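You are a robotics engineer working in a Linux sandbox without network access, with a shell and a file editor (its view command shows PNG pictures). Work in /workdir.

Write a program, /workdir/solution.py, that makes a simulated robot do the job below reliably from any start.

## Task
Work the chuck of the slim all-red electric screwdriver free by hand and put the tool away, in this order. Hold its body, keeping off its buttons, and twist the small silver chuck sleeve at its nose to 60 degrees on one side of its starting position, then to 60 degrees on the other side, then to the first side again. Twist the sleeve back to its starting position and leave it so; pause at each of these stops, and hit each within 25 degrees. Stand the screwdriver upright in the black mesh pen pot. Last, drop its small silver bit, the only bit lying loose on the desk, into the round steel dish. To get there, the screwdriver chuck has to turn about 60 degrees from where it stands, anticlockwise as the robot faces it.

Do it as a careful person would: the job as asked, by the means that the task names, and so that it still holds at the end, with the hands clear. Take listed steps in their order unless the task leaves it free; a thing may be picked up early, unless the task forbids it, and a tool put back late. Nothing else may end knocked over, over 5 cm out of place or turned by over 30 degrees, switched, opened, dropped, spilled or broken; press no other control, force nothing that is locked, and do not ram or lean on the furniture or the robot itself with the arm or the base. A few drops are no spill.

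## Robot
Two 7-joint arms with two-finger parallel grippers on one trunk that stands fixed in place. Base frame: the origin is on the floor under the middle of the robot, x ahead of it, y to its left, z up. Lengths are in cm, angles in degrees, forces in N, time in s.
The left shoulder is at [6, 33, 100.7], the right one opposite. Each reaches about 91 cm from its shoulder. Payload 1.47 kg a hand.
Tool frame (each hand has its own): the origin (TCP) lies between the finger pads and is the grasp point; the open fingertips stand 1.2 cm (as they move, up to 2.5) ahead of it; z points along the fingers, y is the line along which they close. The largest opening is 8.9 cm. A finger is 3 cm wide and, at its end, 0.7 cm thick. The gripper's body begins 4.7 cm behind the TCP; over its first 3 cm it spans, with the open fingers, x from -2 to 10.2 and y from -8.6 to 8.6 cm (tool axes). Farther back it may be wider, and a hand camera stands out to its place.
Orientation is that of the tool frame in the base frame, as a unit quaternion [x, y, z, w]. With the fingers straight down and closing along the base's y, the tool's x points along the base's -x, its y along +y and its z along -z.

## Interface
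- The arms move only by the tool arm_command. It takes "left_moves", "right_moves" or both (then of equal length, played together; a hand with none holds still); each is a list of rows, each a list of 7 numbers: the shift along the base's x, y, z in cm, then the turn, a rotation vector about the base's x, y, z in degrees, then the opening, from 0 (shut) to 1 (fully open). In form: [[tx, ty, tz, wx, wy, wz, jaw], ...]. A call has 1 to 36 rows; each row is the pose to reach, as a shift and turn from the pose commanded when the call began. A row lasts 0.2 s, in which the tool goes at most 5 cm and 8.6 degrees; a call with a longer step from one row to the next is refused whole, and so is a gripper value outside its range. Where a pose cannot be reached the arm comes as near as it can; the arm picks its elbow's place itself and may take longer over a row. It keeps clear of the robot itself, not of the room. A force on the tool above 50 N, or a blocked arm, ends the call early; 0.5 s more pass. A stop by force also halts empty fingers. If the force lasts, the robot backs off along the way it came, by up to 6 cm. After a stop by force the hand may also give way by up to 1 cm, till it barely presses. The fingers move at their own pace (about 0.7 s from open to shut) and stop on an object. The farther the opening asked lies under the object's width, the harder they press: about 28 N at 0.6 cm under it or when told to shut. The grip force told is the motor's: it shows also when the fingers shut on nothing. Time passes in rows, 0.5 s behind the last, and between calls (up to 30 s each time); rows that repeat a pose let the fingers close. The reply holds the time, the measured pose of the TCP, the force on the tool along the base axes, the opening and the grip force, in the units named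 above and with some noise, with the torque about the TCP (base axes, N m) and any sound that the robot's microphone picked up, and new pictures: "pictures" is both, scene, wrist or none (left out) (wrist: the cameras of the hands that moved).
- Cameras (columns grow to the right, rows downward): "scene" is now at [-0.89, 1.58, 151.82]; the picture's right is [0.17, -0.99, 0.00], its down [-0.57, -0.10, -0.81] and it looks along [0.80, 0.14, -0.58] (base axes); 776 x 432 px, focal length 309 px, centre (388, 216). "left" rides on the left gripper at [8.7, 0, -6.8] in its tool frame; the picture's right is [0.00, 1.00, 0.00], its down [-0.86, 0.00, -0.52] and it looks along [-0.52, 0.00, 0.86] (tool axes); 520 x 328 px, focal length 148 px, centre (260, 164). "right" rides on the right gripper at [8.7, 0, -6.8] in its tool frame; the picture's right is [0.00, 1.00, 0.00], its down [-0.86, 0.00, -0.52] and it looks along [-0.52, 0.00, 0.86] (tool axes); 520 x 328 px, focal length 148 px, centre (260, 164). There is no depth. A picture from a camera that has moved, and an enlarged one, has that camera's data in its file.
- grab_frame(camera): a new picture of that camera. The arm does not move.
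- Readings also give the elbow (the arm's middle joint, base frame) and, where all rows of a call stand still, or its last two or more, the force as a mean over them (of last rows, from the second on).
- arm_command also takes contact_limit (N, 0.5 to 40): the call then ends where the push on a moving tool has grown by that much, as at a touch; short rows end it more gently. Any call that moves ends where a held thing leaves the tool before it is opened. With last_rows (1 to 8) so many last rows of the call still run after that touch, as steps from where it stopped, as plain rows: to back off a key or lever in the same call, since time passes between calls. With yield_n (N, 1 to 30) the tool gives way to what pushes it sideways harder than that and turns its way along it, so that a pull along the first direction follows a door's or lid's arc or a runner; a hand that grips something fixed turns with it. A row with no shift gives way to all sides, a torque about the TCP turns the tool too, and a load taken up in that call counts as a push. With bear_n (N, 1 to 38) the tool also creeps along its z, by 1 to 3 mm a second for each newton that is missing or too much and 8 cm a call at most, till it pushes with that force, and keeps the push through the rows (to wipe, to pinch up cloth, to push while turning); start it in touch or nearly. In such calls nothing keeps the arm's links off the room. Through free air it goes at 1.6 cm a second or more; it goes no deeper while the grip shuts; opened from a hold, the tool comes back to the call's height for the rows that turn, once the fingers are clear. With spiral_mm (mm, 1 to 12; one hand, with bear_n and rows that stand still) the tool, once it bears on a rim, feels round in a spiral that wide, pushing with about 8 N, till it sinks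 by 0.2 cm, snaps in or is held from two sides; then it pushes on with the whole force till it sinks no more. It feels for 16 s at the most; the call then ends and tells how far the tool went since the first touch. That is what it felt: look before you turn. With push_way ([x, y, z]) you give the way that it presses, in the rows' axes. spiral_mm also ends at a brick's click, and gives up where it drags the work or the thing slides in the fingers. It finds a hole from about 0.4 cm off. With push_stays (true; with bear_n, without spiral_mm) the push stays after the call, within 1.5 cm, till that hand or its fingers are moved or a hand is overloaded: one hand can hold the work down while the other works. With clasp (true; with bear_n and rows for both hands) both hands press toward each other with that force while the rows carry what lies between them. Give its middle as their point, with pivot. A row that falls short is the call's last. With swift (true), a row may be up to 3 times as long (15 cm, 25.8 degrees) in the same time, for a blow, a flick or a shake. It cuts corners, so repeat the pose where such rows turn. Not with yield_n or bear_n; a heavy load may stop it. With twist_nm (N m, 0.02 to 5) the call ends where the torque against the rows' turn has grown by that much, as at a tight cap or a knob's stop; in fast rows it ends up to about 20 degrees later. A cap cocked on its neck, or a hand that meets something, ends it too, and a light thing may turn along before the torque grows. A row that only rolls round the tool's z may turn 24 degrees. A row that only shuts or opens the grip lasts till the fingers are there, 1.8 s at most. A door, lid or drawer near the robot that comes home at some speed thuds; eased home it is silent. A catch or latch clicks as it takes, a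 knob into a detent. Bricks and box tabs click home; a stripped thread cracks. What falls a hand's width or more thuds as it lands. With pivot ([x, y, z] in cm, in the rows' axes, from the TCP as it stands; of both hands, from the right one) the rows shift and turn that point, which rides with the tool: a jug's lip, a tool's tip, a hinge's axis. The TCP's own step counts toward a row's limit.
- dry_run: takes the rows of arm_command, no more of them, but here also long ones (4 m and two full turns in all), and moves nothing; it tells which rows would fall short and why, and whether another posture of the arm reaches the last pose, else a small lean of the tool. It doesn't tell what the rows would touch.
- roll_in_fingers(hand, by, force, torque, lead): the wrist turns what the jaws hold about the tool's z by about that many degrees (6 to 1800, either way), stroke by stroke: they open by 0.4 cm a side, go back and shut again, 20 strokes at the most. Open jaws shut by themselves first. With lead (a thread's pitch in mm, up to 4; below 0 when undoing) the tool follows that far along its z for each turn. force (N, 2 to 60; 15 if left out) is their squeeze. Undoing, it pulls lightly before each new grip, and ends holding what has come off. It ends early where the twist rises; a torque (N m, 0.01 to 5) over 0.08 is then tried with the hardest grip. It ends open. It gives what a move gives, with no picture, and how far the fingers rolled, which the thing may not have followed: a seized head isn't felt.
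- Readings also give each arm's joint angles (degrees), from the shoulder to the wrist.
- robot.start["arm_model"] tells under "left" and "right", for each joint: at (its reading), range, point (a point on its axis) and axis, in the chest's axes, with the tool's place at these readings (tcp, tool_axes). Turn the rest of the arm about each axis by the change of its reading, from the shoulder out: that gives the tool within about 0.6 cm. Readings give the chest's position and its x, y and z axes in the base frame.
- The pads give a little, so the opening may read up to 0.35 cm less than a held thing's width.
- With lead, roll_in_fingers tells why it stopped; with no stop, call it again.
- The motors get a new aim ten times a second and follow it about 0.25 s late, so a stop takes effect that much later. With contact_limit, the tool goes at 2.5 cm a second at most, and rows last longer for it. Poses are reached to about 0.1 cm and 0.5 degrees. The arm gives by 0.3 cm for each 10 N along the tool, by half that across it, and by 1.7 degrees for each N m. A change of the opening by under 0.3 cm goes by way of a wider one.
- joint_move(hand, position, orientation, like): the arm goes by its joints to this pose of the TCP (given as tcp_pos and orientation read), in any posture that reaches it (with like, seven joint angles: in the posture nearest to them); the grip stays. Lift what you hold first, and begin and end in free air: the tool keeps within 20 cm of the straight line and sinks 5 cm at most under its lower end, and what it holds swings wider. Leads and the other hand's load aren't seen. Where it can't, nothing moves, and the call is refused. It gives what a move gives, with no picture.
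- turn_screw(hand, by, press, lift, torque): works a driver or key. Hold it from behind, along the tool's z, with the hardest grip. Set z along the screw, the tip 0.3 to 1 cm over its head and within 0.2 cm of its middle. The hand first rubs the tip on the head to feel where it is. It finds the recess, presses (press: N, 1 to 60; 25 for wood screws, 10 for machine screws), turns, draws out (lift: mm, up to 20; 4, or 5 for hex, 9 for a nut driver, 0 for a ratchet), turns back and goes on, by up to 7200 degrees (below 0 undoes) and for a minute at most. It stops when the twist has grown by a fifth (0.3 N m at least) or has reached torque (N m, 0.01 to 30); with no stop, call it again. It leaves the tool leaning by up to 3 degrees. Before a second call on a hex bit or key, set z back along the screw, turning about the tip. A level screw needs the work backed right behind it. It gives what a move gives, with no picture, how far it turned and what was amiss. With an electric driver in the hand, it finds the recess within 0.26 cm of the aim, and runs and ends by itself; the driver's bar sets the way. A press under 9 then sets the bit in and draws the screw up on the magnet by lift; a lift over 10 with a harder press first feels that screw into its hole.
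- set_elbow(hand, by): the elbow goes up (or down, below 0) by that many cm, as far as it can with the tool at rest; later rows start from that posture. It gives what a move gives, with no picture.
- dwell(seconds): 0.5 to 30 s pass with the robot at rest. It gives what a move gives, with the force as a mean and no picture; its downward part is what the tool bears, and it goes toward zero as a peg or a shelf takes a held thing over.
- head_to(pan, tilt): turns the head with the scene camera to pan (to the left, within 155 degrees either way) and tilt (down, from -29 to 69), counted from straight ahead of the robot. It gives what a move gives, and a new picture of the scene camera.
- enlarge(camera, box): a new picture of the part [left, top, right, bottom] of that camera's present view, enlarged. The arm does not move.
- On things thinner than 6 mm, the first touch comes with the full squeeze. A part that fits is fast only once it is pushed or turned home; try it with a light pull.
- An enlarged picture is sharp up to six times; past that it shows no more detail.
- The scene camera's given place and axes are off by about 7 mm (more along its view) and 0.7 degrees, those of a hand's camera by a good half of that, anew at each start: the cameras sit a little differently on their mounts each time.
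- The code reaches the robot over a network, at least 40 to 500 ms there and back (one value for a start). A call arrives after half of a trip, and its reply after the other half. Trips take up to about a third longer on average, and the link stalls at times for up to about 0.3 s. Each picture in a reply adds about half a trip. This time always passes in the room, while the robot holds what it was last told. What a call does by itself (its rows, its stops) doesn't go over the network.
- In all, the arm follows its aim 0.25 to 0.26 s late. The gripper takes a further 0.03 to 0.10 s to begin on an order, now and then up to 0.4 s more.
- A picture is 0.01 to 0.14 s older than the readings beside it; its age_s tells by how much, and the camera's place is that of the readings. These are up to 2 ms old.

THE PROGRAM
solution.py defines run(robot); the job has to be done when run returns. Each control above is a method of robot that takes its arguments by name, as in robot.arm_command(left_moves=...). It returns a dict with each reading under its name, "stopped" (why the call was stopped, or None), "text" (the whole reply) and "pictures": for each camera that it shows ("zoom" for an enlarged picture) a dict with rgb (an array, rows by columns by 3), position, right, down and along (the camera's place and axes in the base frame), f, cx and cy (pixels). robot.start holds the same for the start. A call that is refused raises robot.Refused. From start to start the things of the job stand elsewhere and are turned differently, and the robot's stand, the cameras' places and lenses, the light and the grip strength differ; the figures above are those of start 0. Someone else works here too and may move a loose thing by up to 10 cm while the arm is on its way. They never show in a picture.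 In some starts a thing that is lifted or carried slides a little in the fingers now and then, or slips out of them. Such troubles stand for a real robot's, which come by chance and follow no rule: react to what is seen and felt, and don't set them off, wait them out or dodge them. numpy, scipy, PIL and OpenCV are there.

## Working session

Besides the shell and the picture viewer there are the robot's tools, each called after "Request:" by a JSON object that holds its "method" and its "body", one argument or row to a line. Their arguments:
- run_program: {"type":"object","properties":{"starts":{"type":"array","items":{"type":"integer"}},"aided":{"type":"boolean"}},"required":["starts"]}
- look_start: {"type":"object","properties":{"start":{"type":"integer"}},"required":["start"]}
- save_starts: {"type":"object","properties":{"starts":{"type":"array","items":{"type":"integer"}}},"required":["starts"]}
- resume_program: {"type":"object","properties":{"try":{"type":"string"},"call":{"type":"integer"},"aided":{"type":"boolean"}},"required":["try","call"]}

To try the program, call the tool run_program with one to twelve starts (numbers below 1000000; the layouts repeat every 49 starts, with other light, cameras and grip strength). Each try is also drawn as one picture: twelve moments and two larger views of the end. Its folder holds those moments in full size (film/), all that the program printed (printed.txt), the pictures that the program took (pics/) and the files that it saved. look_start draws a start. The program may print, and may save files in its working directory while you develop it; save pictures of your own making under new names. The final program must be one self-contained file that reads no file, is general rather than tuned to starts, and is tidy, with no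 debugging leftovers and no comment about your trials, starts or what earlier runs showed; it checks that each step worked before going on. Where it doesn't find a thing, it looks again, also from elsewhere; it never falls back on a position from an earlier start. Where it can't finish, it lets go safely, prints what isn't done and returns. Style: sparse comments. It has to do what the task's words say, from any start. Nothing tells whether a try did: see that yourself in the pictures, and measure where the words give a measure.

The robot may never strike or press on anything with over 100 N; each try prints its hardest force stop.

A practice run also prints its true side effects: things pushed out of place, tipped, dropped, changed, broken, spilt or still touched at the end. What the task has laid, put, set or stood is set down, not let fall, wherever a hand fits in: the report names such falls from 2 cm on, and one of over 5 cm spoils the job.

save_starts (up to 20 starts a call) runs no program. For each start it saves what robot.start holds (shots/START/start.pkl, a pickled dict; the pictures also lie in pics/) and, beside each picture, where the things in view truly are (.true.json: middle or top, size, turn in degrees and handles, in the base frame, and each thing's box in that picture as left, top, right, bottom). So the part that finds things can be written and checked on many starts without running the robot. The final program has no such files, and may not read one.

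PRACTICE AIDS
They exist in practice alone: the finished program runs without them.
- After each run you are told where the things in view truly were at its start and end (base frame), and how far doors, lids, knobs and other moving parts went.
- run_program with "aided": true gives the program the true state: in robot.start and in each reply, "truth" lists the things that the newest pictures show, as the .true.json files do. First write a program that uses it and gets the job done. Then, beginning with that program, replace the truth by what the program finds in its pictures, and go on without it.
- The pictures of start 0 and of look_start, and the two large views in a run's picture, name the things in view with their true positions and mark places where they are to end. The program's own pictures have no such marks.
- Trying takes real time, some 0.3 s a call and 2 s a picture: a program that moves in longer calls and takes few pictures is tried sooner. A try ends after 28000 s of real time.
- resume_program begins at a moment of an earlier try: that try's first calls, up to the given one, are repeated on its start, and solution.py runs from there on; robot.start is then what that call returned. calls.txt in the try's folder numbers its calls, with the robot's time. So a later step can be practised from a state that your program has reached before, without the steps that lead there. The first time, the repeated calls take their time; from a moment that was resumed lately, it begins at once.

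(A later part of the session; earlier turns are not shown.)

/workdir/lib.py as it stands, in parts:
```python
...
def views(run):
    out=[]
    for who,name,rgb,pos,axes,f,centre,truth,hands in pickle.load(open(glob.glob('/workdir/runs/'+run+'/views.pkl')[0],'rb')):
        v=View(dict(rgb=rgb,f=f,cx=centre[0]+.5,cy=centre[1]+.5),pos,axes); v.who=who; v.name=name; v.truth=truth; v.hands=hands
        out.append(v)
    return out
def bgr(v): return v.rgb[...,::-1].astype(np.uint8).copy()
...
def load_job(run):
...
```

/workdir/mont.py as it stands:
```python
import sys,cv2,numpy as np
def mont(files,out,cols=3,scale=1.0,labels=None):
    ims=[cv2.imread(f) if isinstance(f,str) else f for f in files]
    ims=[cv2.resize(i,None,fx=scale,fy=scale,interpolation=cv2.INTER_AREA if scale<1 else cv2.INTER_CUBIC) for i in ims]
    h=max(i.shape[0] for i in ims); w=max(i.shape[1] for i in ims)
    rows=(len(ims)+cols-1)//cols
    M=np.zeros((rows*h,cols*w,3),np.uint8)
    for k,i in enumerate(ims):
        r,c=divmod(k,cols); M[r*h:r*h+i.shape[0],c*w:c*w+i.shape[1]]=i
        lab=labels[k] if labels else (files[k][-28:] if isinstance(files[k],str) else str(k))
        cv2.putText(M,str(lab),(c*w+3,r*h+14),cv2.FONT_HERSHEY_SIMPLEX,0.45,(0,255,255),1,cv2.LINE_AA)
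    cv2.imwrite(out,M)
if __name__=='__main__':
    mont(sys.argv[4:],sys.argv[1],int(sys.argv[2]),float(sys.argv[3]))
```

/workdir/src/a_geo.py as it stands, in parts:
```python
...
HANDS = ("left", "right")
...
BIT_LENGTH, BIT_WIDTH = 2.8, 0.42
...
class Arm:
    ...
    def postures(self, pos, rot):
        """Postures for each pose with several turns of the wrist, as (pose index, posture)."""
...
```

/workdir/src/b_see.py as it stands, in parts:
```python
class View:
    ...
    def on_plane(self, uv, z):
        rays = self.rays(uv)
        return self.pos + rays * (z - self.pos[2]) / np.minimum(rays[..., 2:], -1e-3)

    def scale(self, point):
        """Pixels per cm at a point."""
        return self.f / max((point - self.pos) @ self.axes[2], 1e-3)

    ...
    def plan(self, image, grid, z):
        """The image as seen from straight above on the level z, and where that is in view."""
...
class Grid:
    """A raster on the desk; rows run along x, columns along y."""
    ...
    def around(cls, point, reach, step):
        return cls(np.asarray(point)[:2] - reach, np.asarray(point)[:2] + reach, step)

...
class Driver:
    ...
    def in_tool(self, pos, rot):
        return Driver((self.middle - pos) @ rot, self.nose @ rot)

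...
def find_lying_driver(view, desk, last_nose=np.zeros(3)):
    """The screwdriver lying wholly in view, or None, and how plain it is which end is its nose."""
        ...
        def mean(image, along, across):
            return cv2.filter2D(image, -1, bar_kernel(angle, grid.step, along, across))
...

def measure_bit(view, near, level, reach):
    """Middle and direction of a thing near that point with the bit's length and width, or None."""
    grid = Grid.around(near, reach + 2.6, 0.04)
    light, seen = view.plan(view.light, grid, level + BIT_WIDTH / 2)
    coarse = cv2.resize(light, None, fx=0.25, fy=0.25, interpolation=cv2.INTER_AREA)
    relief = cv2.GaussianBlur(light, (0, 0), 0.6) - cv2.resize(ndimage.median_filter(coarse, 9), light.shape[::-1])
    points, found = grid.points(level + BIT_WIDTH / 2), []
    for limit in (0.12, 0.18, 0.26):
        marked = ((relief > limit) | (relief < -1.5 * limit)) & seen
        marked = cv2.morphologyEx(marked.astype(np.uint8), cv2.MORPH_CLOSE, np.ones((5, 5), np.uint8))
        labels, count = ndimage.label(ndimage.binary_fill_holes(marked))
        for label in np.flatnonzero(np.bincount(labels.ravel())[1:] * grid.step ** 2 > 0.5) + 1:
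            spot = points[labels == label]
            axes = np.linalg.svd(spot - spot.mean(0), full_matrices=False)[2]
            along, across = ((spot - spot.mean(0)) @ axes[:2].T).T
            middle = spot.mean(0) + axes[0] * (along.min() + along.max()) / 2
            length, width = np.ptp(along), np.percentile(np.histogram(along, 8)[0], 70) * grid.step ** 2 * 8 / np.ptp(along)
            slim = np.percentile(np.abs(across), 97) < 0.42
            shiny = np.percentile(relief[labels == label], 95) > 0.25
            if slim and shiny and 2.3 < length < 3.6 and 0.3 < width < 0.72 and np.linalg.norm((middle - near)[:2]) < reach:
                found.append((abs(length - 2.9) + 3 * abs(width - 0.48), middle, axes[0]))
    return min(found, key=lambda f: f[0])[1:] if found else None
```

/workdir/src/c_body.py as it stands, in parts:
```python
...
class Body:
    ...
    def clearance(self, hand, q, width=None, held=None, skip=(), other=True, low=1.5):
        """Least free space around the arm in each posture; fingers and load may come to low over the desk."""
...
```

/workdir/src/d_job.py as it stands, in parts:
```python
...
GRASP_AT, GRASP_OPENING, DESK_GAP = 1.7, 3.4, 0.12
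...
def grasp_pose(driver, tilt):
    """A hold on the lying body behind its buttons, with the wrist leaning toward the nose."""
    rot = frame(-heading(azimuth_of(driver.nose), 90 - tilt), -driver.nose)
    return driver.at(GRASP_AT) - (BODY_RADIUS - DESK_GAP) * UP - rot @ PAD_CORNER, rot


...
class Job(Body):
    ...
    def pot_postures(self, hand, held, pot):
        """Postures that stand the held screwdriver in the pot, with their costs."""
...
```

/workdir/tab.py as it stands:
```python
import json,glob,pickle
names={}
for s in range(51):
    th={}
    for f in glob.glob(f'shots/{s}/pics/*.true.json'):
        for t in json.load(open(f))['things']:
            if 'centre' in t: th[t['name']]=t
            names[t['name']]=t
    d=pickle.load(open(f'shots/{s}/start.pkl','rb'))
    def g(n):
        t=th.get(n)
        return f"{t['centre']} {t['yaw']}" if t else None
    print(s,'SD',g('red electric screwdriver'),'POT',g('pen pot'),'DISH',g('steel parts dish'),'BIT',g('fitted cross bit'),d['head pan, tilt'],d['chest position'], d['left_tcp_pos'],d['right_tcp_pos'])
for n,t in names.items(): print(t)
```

View /workdir/v/a.png

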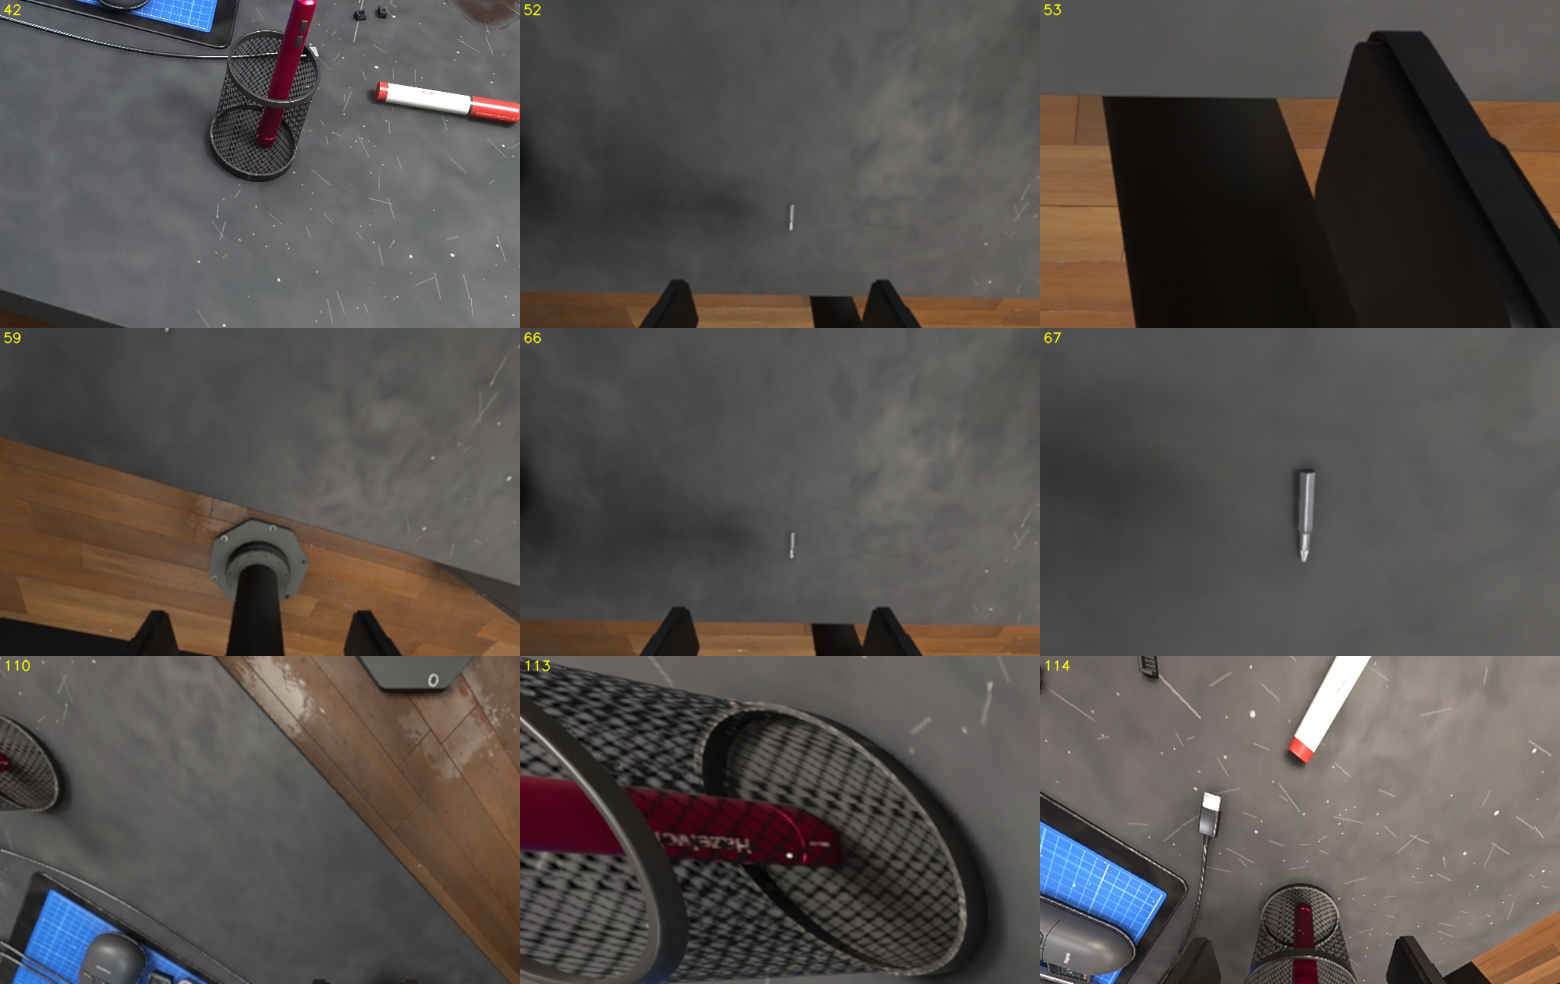

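```bash
cd /workdir && cat > t_x.py <<'E'
exec(open('lib.py').read())
j=load_job('017_start27')
vs=views('017_start27')
v=[v for v in vs if 'see_driver' in v.who][-1]
d,_=find_lying_driver(v,75); print(d.__dict__, j.obstacles, v.truth['red electric screwdriver'])
for tilt in (35,42,29,20,10,0,-10,-20,-35):
    pos,rot=grasp_pose(d,tilt)
    for hand in HANDS:
        _,q=j.arms[hand].postures(pos,rot)
        _,pc=j.pot_postures(hand,d.in_tool(pos,rot),j.obstacles['pot'][0])
        print(tilt,hand,len(q),len(pc), j.clearance(hand,q,GRASP_OPENING,other=False,low=-1.5) if len(q) else None)
mont([bgr(vs[-1]),bgr(v)],'v/a.png',2,1.0)
E
python3 t_x.py; python3 tab.py | head -49 | cut -d' ' -f1-21 | sed 's/, 75.9//;s/, 79.9//;s/, 77.1//;s/, 75.2//'
```

```text
{'middle': array([57.89,  0.37, 75.9 ]), 'nose': array([-0.93, -0.36, -0.  ])} {'pot': (array([53.51, -9.66, 75.  ]), 4.3, 9.8), 'dish': (array([58.51, 23.37, 75.  ]), 7.7, 4.2)} {'name': 'red electric screwdriver', 'centre': [56.7, 1.4, 75.9], 'size': [16.4, 1.8, 1.8], 'yaw': -158.0, 'tilt': 0, 'foot_top_z': [75.0, 76.8]}
35 left 2 20 [-1.78 -1.78]
35 right 4 20 [-1.78 -1.78 -1.78 -1.78]
42 left 4 21 [-2.3 -2.3 -2.3 -2.3]
42 right 4 22 [-2.3 -2.3 -2.3 -2.3]
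29 left 3 19 [-1.34 -1.34 -1.34]
29 right 4 20 [-1.34 -1.34 -1.34 -1.34]
20 left 1 17 [-0.47]
20 right 3 18 [-0.47 -0.47 -0.47]
10 left 3 0 [0.73 0.73 0.73]
10 right 2 0 [0.73 0.73]
0 left 1 0 [2.05]
0 right 2 0 [2.05 2.05]
-10 left 1 0 [2.63]
-10 right 1 0 [2.63]
-20 left 2 0 [1.15 1.15]
-20 right 2 0 [1.15 1.15]
-35 left 0 0 None
-35 right 0 0 None
0 SD [66.1, 2.0] -159.0 POT [72.8, -17.4] -84.0 DISH [67.5, 31.9] -133.0 BIT None [9.6, 35.6] [-0.0,
1 SD [60.0, 4.8] -126.0 POT [59.0, -13.7] 6.0 DISH [53.3, 40.7] 57.0 BIT None [33.8, 53.0] [0.01,
2 SD [60.1, -4.2] 170.0 POT [62.1, -27.5] -93.0 DISH [53.4, 36.1] -74.0 BIT None [4.9, 54.3] [-0.0,
3 SD [54.1, -3.9] -101.0 POT [73.3, -12.3] 7.0 DISH [66.4, 31.5] -41.0 BIT None [29.8, 44.2] [0.01,
4 SD [52.7, 5.7] 120.0 POT [59.9, -29.0] -80.0 DISH [58.1, 45.6] 0.0 BIT None [-5.7, 43.3] [-0.01,
5 SD [68.6, 5.0] -175.0 POT None DISH [59.4, 30.5] 125.0 BIT None [6.4, 38.8] [-0.0, 0.0, 100.7] [43.39,
6 SD [59.5, 7.6] -146.0 POT [70.3, -17.0] -11.0 DISH [67.7, 25.5] -27.0 BIT None [-5.6, 44.0] [-0.01,
7 SD [59.9, 2.4] -118.0 POT [53.2, -23.4] 106.0 DISH [58.6, 46.9] -15.0 BIT None [2.9, 39.1] [-0.01,
8 SD [57.7, 5.9] -128.0 POT [61.1, -13.0] -45.0 DISH [57.0, 36.4] -30.0 BIT None [13.9, 47.0] [-0.0,
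9 SD [63.6, -8.0] 180.0 POT [59.3, -18.6] -139.0 DISH [55.4, 35.6] -106.0 BIT None [7.6, 46.6] [0.01,
10 SD [58.1, 1.6] -145.0 POT [52.9, -33.9] 162.0 DISH None BIT None [-8.7, 43.9] [-0.01, 0.01, 100.69] [34.48,
11 SD [63.5, 2.2] -122.0 POT [61.8, -14.8] 166.0 DISH [56.5, 43.4] -17.0 BIT None [20.5, 36.0] [-0.01,
12 SD [43.9, -2.8] 165.0 POT [57.3, -17.3] -123.0 DISH [47.5, 40.3] 131.0 BIT None [15.5, 59.4] [0.01,
13 SD [31.8, -7.4] 135.0 POT [47.5, -19.4] -55.0 DISH [44.2, 25.1] 16.0 BIT [36.6, 15.0] -90.0
14 SD [68.8, 3.7] 123.0 POT [53.5, -16.9] 55.0 DISH None BIT None [26.5, 49.5] [-0.01, 0.0, 100.7] [34.55,
15 SD [61.8, 5.5] -178.0 POT [73.3, -12.6] -10.0 DISH None BIT None [22.8, 44.8] [0.0, 0.0, 100.7] [37.24,
16 SD [48.3, -7.8] 142.0 POT [64.0, -24.1] 153.0 DISH [55.5, 33.3] -20.0 BIT None [8.2, 53.3] [0.01,
17 SD [56.9, -3.0] 125.0 POT [61.3, -33.1] 167.0 DISH [53.1, 34.6] 113.0 BIT None [-6.3, 54.9] [-0.0,
18 SD [53.6, -4.4] -111.0 POT [52.7, -26.0] -51.0 DISH [47.0, 25.2] 5.0 BIT None [4.6, 52.3] [0.01,
19 SD [72.3, 12.6] 118.0 POT [67.7, -2.2] 23.0 DISH [66.1, 37.5] -84.0 BIT None [31.6, 52.4] [-0.02,
20 SD [73.4, -8.4] -103.0 POT [70.2, -28.6] -49.0 DISH [58.4, 43.2] -22.0 BIT None [4.2, 45.1] [0.01,
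21 SD [59.7, 15.9] -160.0 POT [60.4, -15.5] -157.0 DISH None BIT None [20.1, 45.7] [0.0, -0.0, 100.72] [38.64,
22 SD [69.6, 13.4] -109.0 POT [56.9, -15.9] 81.0 DISH [57.1, 41.3] -72.0 BIT None [21.6, 47.0] [-0.0,
23 SD [67.9, -7.4] 107.0 POT None DISH [63.6, 45.1] 153.0 BIT None [11.3, 46.8] [0.01, -0.01, 100.68] [41.28,
24 SD [61.4, 1.6] -117.0 POT [53.1, -14.3] 10.0 DISH [58.9, 38.0] 137.0 BIT None [-6.6, 65.4] [0.0,
25 SD [45.0, 1.0] 107.0 POT [54.8, -19.6] -68.0 DISH [58.7, 47.9] 145.0 BIT None [-0.8, 65.2] [-0.0,
26 SD [53.6, -8.0] -120.0 POT [53.0, -23.8] -59.0 DISH [54.9, 32.3] -3.0 BIT None [-0.6, 48.3] [-0.0,
27 SD [56.7, 1.4] -158.0 POT [52.6, -8.8] 73.0 DISH [57.5, 24.8] 97.0 BIT None [26.1, 44.3] [0.02,
28 SD [69.3, 2.1] 120.0 POT [62.7, -15.8] -86.0 DISH [61.3, 36.5] 141.0 BIT None [8.8, 43.0] [-0.0,
29 SD [45.3, -0.4] 128.0 POT [61.7, -16.7] 102.0 DISH [58.2, 47.8] -173.0 BIT None [24.6, 51.3] [-0.02,
30 SD [63.4, -18.5] -178.0 POT [50.0, -33.7] -114.0 DISH [52.9, 23.5] -135.0 BIT None [-17.9, 57.0] [0.0,
31 SD [63.2, -0.2] -123.0 POT [56.4, -18.9] -42.0 DISH [48.3, 29.8] 128.0 BIT None [10.8, 42.1] [-0.0,
32 SD [60.1, 11.5] -169.0 POT [60.7, -18.2] -56.0 DISH [49.4, 44.8] 33.0 BIT None [-1.4, 44.9] [-0.0,
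33 SD [55.6, 17.7] 172.0 POT [67.4, -3.2] -74.0 DISH [63.6, 48.5] 73.0 BIT None [1.3, 57.5] [-0.0,
34 SD [68.8, 3.8] -152.0 POT [59.9, -30.9] 130.0 DISH [65.0, 42.1] 13.0 BIT None [8.4, 48.0] [0.0,
35 SD [59.5, 7.1] 151.0 POT [64.8, -21.2] 112.0 DISH [63.0, 50.2] 31.0 BIT None [22.1, 54.8] [0.0,
36 SD [66.7, -0.3] 171.0 POT [71.9, -20.3] 21.0 DISH [64.0, 31.2] -2.0 BIT None [-11.6, 43.2] [-0.0,
37 SD [54.8, 3.7] -109.0 POT [72.6, -9.4] -139.0 DISH [59.0, 28.0] -153.0 BIT None [2.4, 47.8] [0.01,
38 SD [58.0, -9.7] 176.0 POT [53.4, -25.1] 147.0 DISH [59.6, 44.4] -91.0 BIT None [13.3, 46.0] [-0.02,
39 SD [63.9, 9.4] -162.0 POT [59.3, -8.5] -57.0 DISH [53.9, 42.9] -68.0 BIT None [32.2, 44.5] [0.01,
40 SD [67.4, 13.9] -116.0 POT [62.7, -3.2] 153.0 DISH None BIT None [22.0, 44.0] [0.02, -0.01, 100.69] [38.06,
41 SD [57.4, -13.0] -169.0 POT [61.4, -22.8] -84.0 DISH [57.7, 36.7] 43.0 BIT None [-11.8, 43.9] [-0.0,
42 SD [58.4, 5.5] -133.0 POT [59.2, -10.6] -14.0 DISH [54.2, 42.5] 161.0 BIT None [3.6, 55.2] [0.01,
43 SD [59.0, -10.9] 146.0 POT [59.5, -28.4] 52.0 DISH [60.3, 48.0] -135.0 BIT None [11.3, 43.0] [0.01,
44 SD [66.9, -5.7] 115.0 POT [58.8, -23.3] 91.0 DISH [59.3, 43.6] 67.0 BIT None [14.2, 51.4] [-0.0,
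45 SD [52.6, 0.5] 102.0 POT [54.9, -16.3] 125.0 DISH [54.4, 28.6] 54.0 BIT None [18.4, 49.3] [-0.02,
46 SD [61.3, 9.6] -149.0 POT [64.1, -11.6] -97.0 DISH None BIT None [27.6, 52.0] [0.0, -0.01, 100.72] [38.73,
47 SD [43.4, -52.7] 101.0 POT [26.0, -65.9] -137.0 DISH [58.7, -41.0] -176.0 BIT None [-60.5, 59.6] [-0.02,
48 SD [58.7, -4.0] -109.0 POT [66.5, -20.5] -90.0 DISH [60.4, 39.7] 96.0 BIT None [-6.5, 55.8] [-0.03,
```

```bash
cd /workdir && cat > t_x.py <<'E'
exec(open('lib.py').read())
ims=[];lab=[]
for r in ('017_start4','017_start13','017_start19','017_start21'):
    vs=views(r)
    v=[v for v in vs if 'see_vessel' in v.who and v.name!='scene'][-2]
    ims.append(bgr(v)); lab.append(r)
    v=[v for v in vs if v.who[-1]=='stow_bit'][-1]
    ims.append(bgr(v)); lab.append(r)
    ims.append(cv2.resize(bgr(vs[-1]),(520,290))); lab.append(r)
mont(ims,'v/a.png',3,1.0,lab)
E
python3 t_x.py
```

```text
(no output)
```

View /workdir/v/a.png

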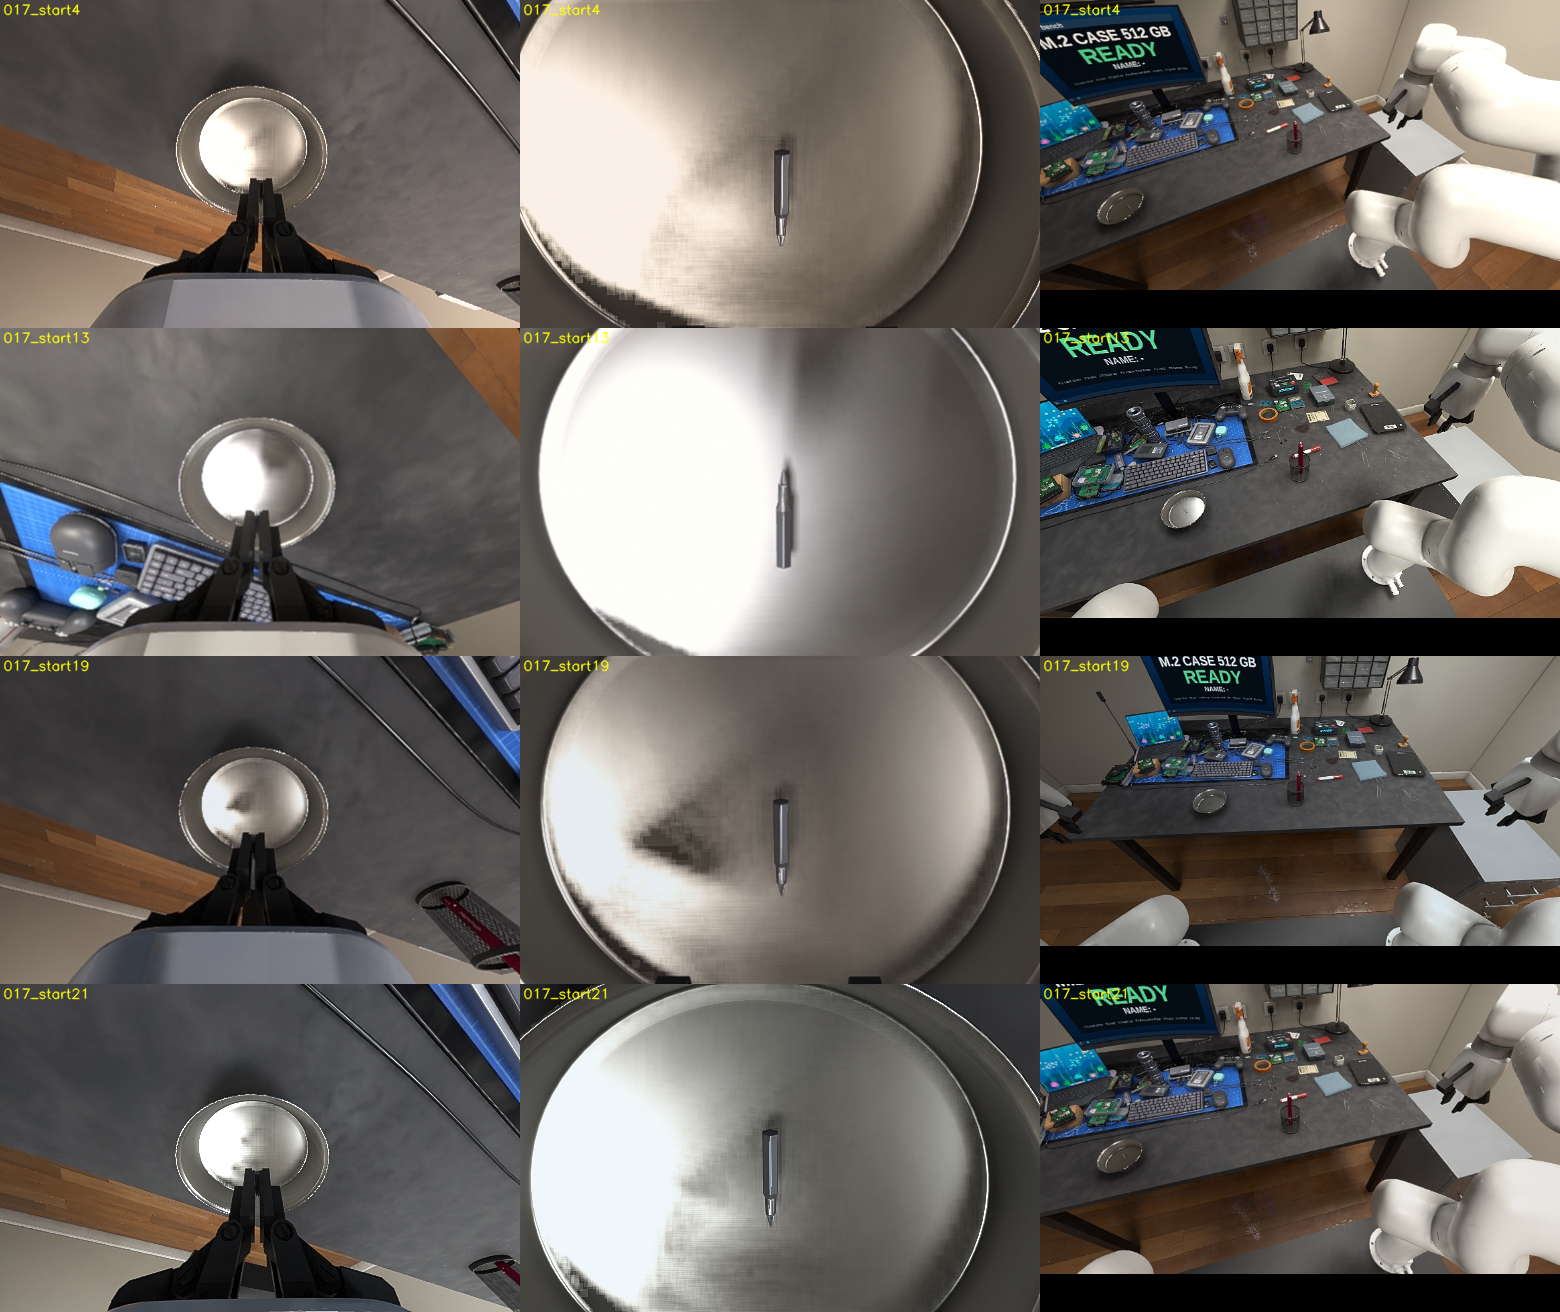

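```bash
cd /workdir && cat t_bit.py; cat t_b2.py; ls -d runs/*/views.pkl | tr '\n' ' '; du -sh runs; df -h . | tail -1; nproc; free -g | head -2
```

```text
exec(open('/workdir/lib.py').read())
for s in (2,3,4,6,47):
    V=views('014_start%d'%s); line=[l for l in open('runs/014_start%d/log.txt'%s) if ' bits ' in l][0]
    c=eval(line[line.index('['):],{'array':np.array})
    H=[v for v in V if v.who[-1]=='bit_candidates'][1:]; W=[v for v in V if v.who[-1]=='stow_bit']
    t=np.array(W[1].truth['fitted cross bit']['centre']); out=[]
    for v,p in list(zip(H,[np.array([*x[1],75]) for x in c]))+[(w,t) for w in W[1:3]]:
        m=measure_bit(v,p,75,1.5); out.append('-' if m is None else '%s %.0f L%.2f W%.2f'%((m[0]-t)[:2],azimuth_of(m[1])%180,m[2],m[3]))
    print(s,' | '.join(out))
import pickle,glob,time
exec(open('src/a_geo.py').read()+open('src/b_see.py').read()+open('src/c_body.py').read())
np.set_printoptions(precision=2,suppress=True,linewidth=200)
for f in sorted(glob.glob('runs/00[78]*/log.pkl')):
    log,truth=pickle.load(open(f,'rb'))
    c=np.array(truth['red electric screwdriver']['centre']); ax=np.array(truth['screwdriver chuck']['axis']) if 'screwdriver chuck' in truth else np.zeros(3)
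    out=[]
    for tag,k,p,st in log:
        if tag in('head','tile'):
            d,cc=find_lying_driver(View(p),75)
            if d is not None: out.append('%s %s %.2f %.2f'%(tag,d.middle-c,cc,d.nose@ax))
    print(f[9:17],' | '.join(out[:3]))
print(truth['screwdriver chuck']); print(truth['red electric screwdriver']); print(list(truth))
runs/009_start0/views.pkl runs/010_start0/views.pkl runs/011_start1/views.pkl runs/013_start0/views.pkl runs/014_start13/views.pkl runs/014_start2/views.pkl runs/014_start3/views.pkl runs/014_start4/views.pkl runs/014_start47/views.pkl runs/014_start6/views.pkl runs/017_start13/views.pkl runs/017_start19/views.pkl runs/017_start21/views.pkl runs/017_start27/views.pkl runs/017_start33/views.pkl runs/017_start4/views.pkl 1.3G	runs
/dev/vda        252G  2.8G   79G   4% /
2
               total        used        free      shared  buff/cache   available
Mem:               3           0           2           0           0           3
```

```bash
cd /workdir && python3 - <<'E'
s=open('src/b_see.py').read()
i=s.index('def measure_bit')
s=s[:i]+'''def measure_bit(view, near, level, reach, on_steel=False):
    """Middle and direction of a grey thing near that point with the bit's size and plain ground around it, or None."""
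    grid = Grid.around(near, reach + 2.6, 0.04)
    light, seen = view.plan(view.light, grid, level + BIT_WIDTH / 2)
    tint = np.log(view.plan(view.rgb, grid, level + BIT_WIDTH / 2)[0] + 10) - light[..., None]
    coarse = cv2.resize(light, None, fx=0.25, fy=0.25, interpolation=cv2.INTER_AREA)
    relief = cv2.GaussianBlur(light, (0, 0), 0.6) - cv2.resize(ndimage.median_filter(coarse, 9), light.shape[::-1])
    points, found = grid.points(level + BIT_WIDTH / 2), []
    for limit in (0.12, 0.18, 0.26):
        marked = ((relief > limit) | (relief < -(1.0 if on_steel else 1.5) * limit)) & seen
        marked = cv2.morphologyEx(marked.astype(np.uint8), cv2.MORPH_CLOSE, np.ones((5, 5), np.uint8))
        labels, count = ndimage.label(ndimage.binary_fill_holes(marked))
        for label in np.flatnonzero(np.bincount(labels.ravel())[1:] * grid.step ** 2 > 0.5) + 1:
            spot = labels == label
            middle = points[spot].mean(0)
            axes = np.linalg.svd(points[spot] - middle, full_matrices=False)[2]
            along, across = ((points - middle) @ axis for axis in axes[:2])
            offset, length = (along[spot].min() + along[spot].max()) / 2, np.ptp(along[spot])
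            middle = middle + offset * axes[0]
            width = np.percentile(np.histogram(along[spot], 8)[0], 70) * grid.step ** 2 * 8 / length
            slim = np.percentile(np.abs(across[spot]), 97) < 0.42
            if not (slim and 2.3 < length < 3.6 and 0.3 < width < 0.72 and np.linalg.norm((middle - near)[:2]) < reach):
                continue
            out = np.hypot(np.clip(np.abs(along - offset) - length / 2, 0, None), across)
            ground = (out > 0.6) & (out < 1.3) & seen
            step = np.median(light[ground & (across > 0)]) - np.median(light[ground & (across < 0)])
            plain = np.percentile(np.abs(relief[ground]), 75)
            grey = np.linalg.norm(np.median(tint[spot], 0) - np.median(tint[ground], 0))
            shine = np.percentile(relief[spot], 95)
            if DEBUG is not None: DEBUG.append((limit, middle, length, width, step, plain, grey, np.linalg.norm(np.median(tint[ground], 0)), shine, np.percentile(relief[spot], 10)))
            found.append((abs(length - 2.9) + 3 * abs(width - 0.48), middle, axes[0]))
    return min(found, key=lambda f: f[0])[1:] if found else None
DEBUG=None
'''
open('src/b_see.py','w').write(s)
E
cat > t_bit.py <<'E'
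exec(open('/workdir/lib.py').read())
import os
for f in sorted(glob.glob('runs/01[47]_*/views.pkl')) if len(sys.argv)<2 else sorted(glob.glob('runs/'+sys.argv[1]+'_*/views.pkl')):
    r=f.split('/')[1]; V=views(r)
    for i,v in enumerate(V):
        if v.who[-1] in('see_bit','pick_bit','bit_candidates','stow_bit') and 'fitted cross bit' in V[-1].truth:
            t=np.array(v.truth.get('fitted cross bit',V[-1].truth['fitted cross bit'])['centre'])
            steel=t[2]>76 and v.who[-1]=='stow_bit'
            lv=76.4 if steel else 75
            c=v.on_plane(v.size/2,lv+.2)
            if v.size[0]/v.scale(c)>45: continue
            DEBUG=[]
            measure_bit(v,c,lv,3 if not steel else 6,steel)
            near=np.linalg.norm((c-t)[:2])<4
            if DEBUG:
                d=min(DEBUG,key=lambda d:abs(d[2]-2.9)+3*abs(d[3]-.48))
                print(r,i,v.name,'STEEL' if steel else '','TRUE ' if np.linalg.norm(d[1]-t)<3.5 else 'false',len(DEBUG),'L%.2f W%.2f step %.2f plain %.2f grey %.2f sat %.2f shine %.2f dark %.2f'%d[2:])
            elif near: print(r,i,v.name,v.who[-1],'MISSED')
E
python3 t_bit.py
```

```text
014_start2 45 scene  TRUE  3 L3.04 W0.50 step 0.01 plain 0.01 grey 0.03 sat 0.02 shine 0.86 dark -0.21
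014_start2 51 left  TRUE  1 L3.08 W0.48 step 0.07 plain 0.02 grey 0.03 sat 0.04 shine 0.72 dark -0.22
014_start2 52 left  TRUE  2 L3.16 W0.40 step -0.24 plain 0.04 grey 0.03 sat 0.04 shine 0.66 dark -0.34
014_start3 44 scene  TRUE  3 L3.08 W0.48 step -0.00 plain 0.01 grey 0.03 sat 0.05 shine 0.84 dark -0.23
014_start3 50 left  TRUE  2 L2.89 W0.54 step 0.08 plain 0.01 grey 0.03 sat 0.03 shine 0.74 dark -0.37
014_start3 51 left  TRUE  2 L3.15 W0.44 step 0.39 plain 0.04 grey 0.01 sat 0.03 shine 0.60 dark -0.31
014_start3 52 left stow_bit MISSED
014_start4 44 scene  TRUE  2 L3.00 W0.39 step -0.00 plain 0.01 grey 0.03 sat 0.05 shine 0.83 dark 0.15
014_start4 50 left  TRUE  2 L2.92 W0.50 step 0.08 plain 0.01 grey 0.03 sat 0.07 shine 0.66 dark -0.34
014_start47 45 scene  TRUE  3 L3.20 W0.51 step -0.00 plain 0.01 grey 0.04 sat 0.23 shine 0.72 dark -0.24
014_start47 51 right  TRUE  2 L3.00 W0.40 step -0.06 plain 0.01 grey 0.02 sat 0.08 shine 0.64 dark -0.30
014_start47 52 right  TRUE  1 L3.17 W0.46 step 0.36 plain 0.04 grey 0.01 sat 0.08 shine 0.59 dark -0.31
014_start47 53 right  TRUE  1 L2.37 W0.42 step -0.98 plain 0.05 grey 0.02 sat 0.08 shine 0.66 dark -0.63
014_start6 43 scene  TRUE  3 L3.08 W0.43 step 0.01 plain 0.01 grey 0.02 sat 0.04 shine 0.80 dark 0.02
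014_start6 49 left  TRUE  2 L2.88 W0.48 step 0.08 plain 0.01 grey 0.03 sat 0.05 shine 0.71 dark -0.29
014_start6 50 left  TRUE  2 L3.12 W0.47 step 0.28 plain 0.05 grey 0.02 sat 0.06 shine 0.60 dark -0.30
014_start6 51 left stow_bit MISSED
017_start13 51 scene  TRUE  2 L3.04 W0.55 step 0.02 plain 0.01 grey 0.02 sat 0.02 shine 0.85 dark -0.21
017_start13 52 left see_bit MISSED
017_start13 53 left  TRUE  2 L2.88 W0.53 step 0.05 plain 0.01 grey 0.02 sat 0.03 shine 0.70 dark -0.31
017_start13 57 left  TRUE  3 L3.00 W0.43 step 0.30 plain 0.06 grey 0.02 sat 0.03 shine 0.79 dark -0.17
017_start13 59 left  TRUE  2 L2.88 W0.56 step 0.03 plain 0.01 grey 0.02 sat 0.03 shine 0.66 dark -0.34
017_start13 63 left  TRUE  3 L3.09 W0.40 step -0.29 plain 0.06 grey 0.02 sat 0.03 shine 0.62 dark -0.28
017_start13 66 left STEEL TRUE  3 L3.03 W0.48 step -0.45 plain 0.02 grey 0.03 sat 0.02 shine -0.16 dark -0.74
017_start19 54 scene  TRUE  2 L3.04 W0.48 step 0.01 plain 0.01 grey 0.04 sat 0.03 shine 0.90 dark -0.19
017_start19 56 left  TRUE  2 L2.84 W0.54 step 0.06 plain 0.01 grey 0.02 sat 0.03 shine 0.85 dark -0.38
017_start19 61 left  TRUE  2 L3.11 W0.48 step 0.37 plain 0.08 grey 0.01 sat 0.03 shine 0.60 dark -0.33
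017_start19 64 left STEEL TRUE  3 L3.26 W0.49 step -0.11 plain 0.03 grey 0.08 sat 0.09 shine 0.30 dark -0.39
017_start21 50 scene  TRUE  2 L3.12 W0.42 step -0.01 plain 0.01 grey 0.03 sat 0.02 shine 0.89 dark -0.17
017_start21 52 left  TRUE  2 L2.88 W0.52 step 0.05 plain 0.01 grey 0.02 sat 0.02 shine 0.76 dark -0.35
017_start21 57 left  TRUE  3 L3.07 W0.45 step 0.37 plain 0.07 grey 0.01 sat 0.02 shine 0.50 dark -0.33
017_start21 60 left STEEL TRUE  2 L3.24 W0.47 step -0.39 plain 0.03 grey 0.08 sat 0.04 shine 0.26 dark -0.50
017_start33 53 left  false 1 L2.33 W0.56 step 0.08 plain 0.03 grey 0.45 sat 0.15 shine 1.13 dark 0.31
017_start33 67 left  TRUE  3 L2.84 W0.52 step -0.05 plain 0.01 grey 0.03 sat 0.02 shine 0.72 dark -0.45
017_start33 73 left  TRUE  2 L3.11 W0.47 step 0.58 plain 0.07 grey 0.01 sat 0.02 shine 0.52 dark -0.38
017_start4 51 scene  TRUE  3 L3.04 W0.39 step -0.00 plain 0.01 grey 0.03 sat 0.05 shine 0.83 dark 0.19
017_start4 53 left  TRUE  2 L2.96 W0.47 step 0.11 plain 0.01 grey 0.03 sat 0.07 shine 0.75 dark -0.28
017_start4 58 left  TRUE  2 L3.12 W0.42 step 0.44 plain 0.08 grey 0.02 sat 0.07 shine 0.59 dark -0.34
017_start4 61 left STEEL TRUE  3 L3.04 W0.46 step -0.25 plain 0.03 grey 0.07 sat 0.13 shine 0.24 dark -0.55
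```

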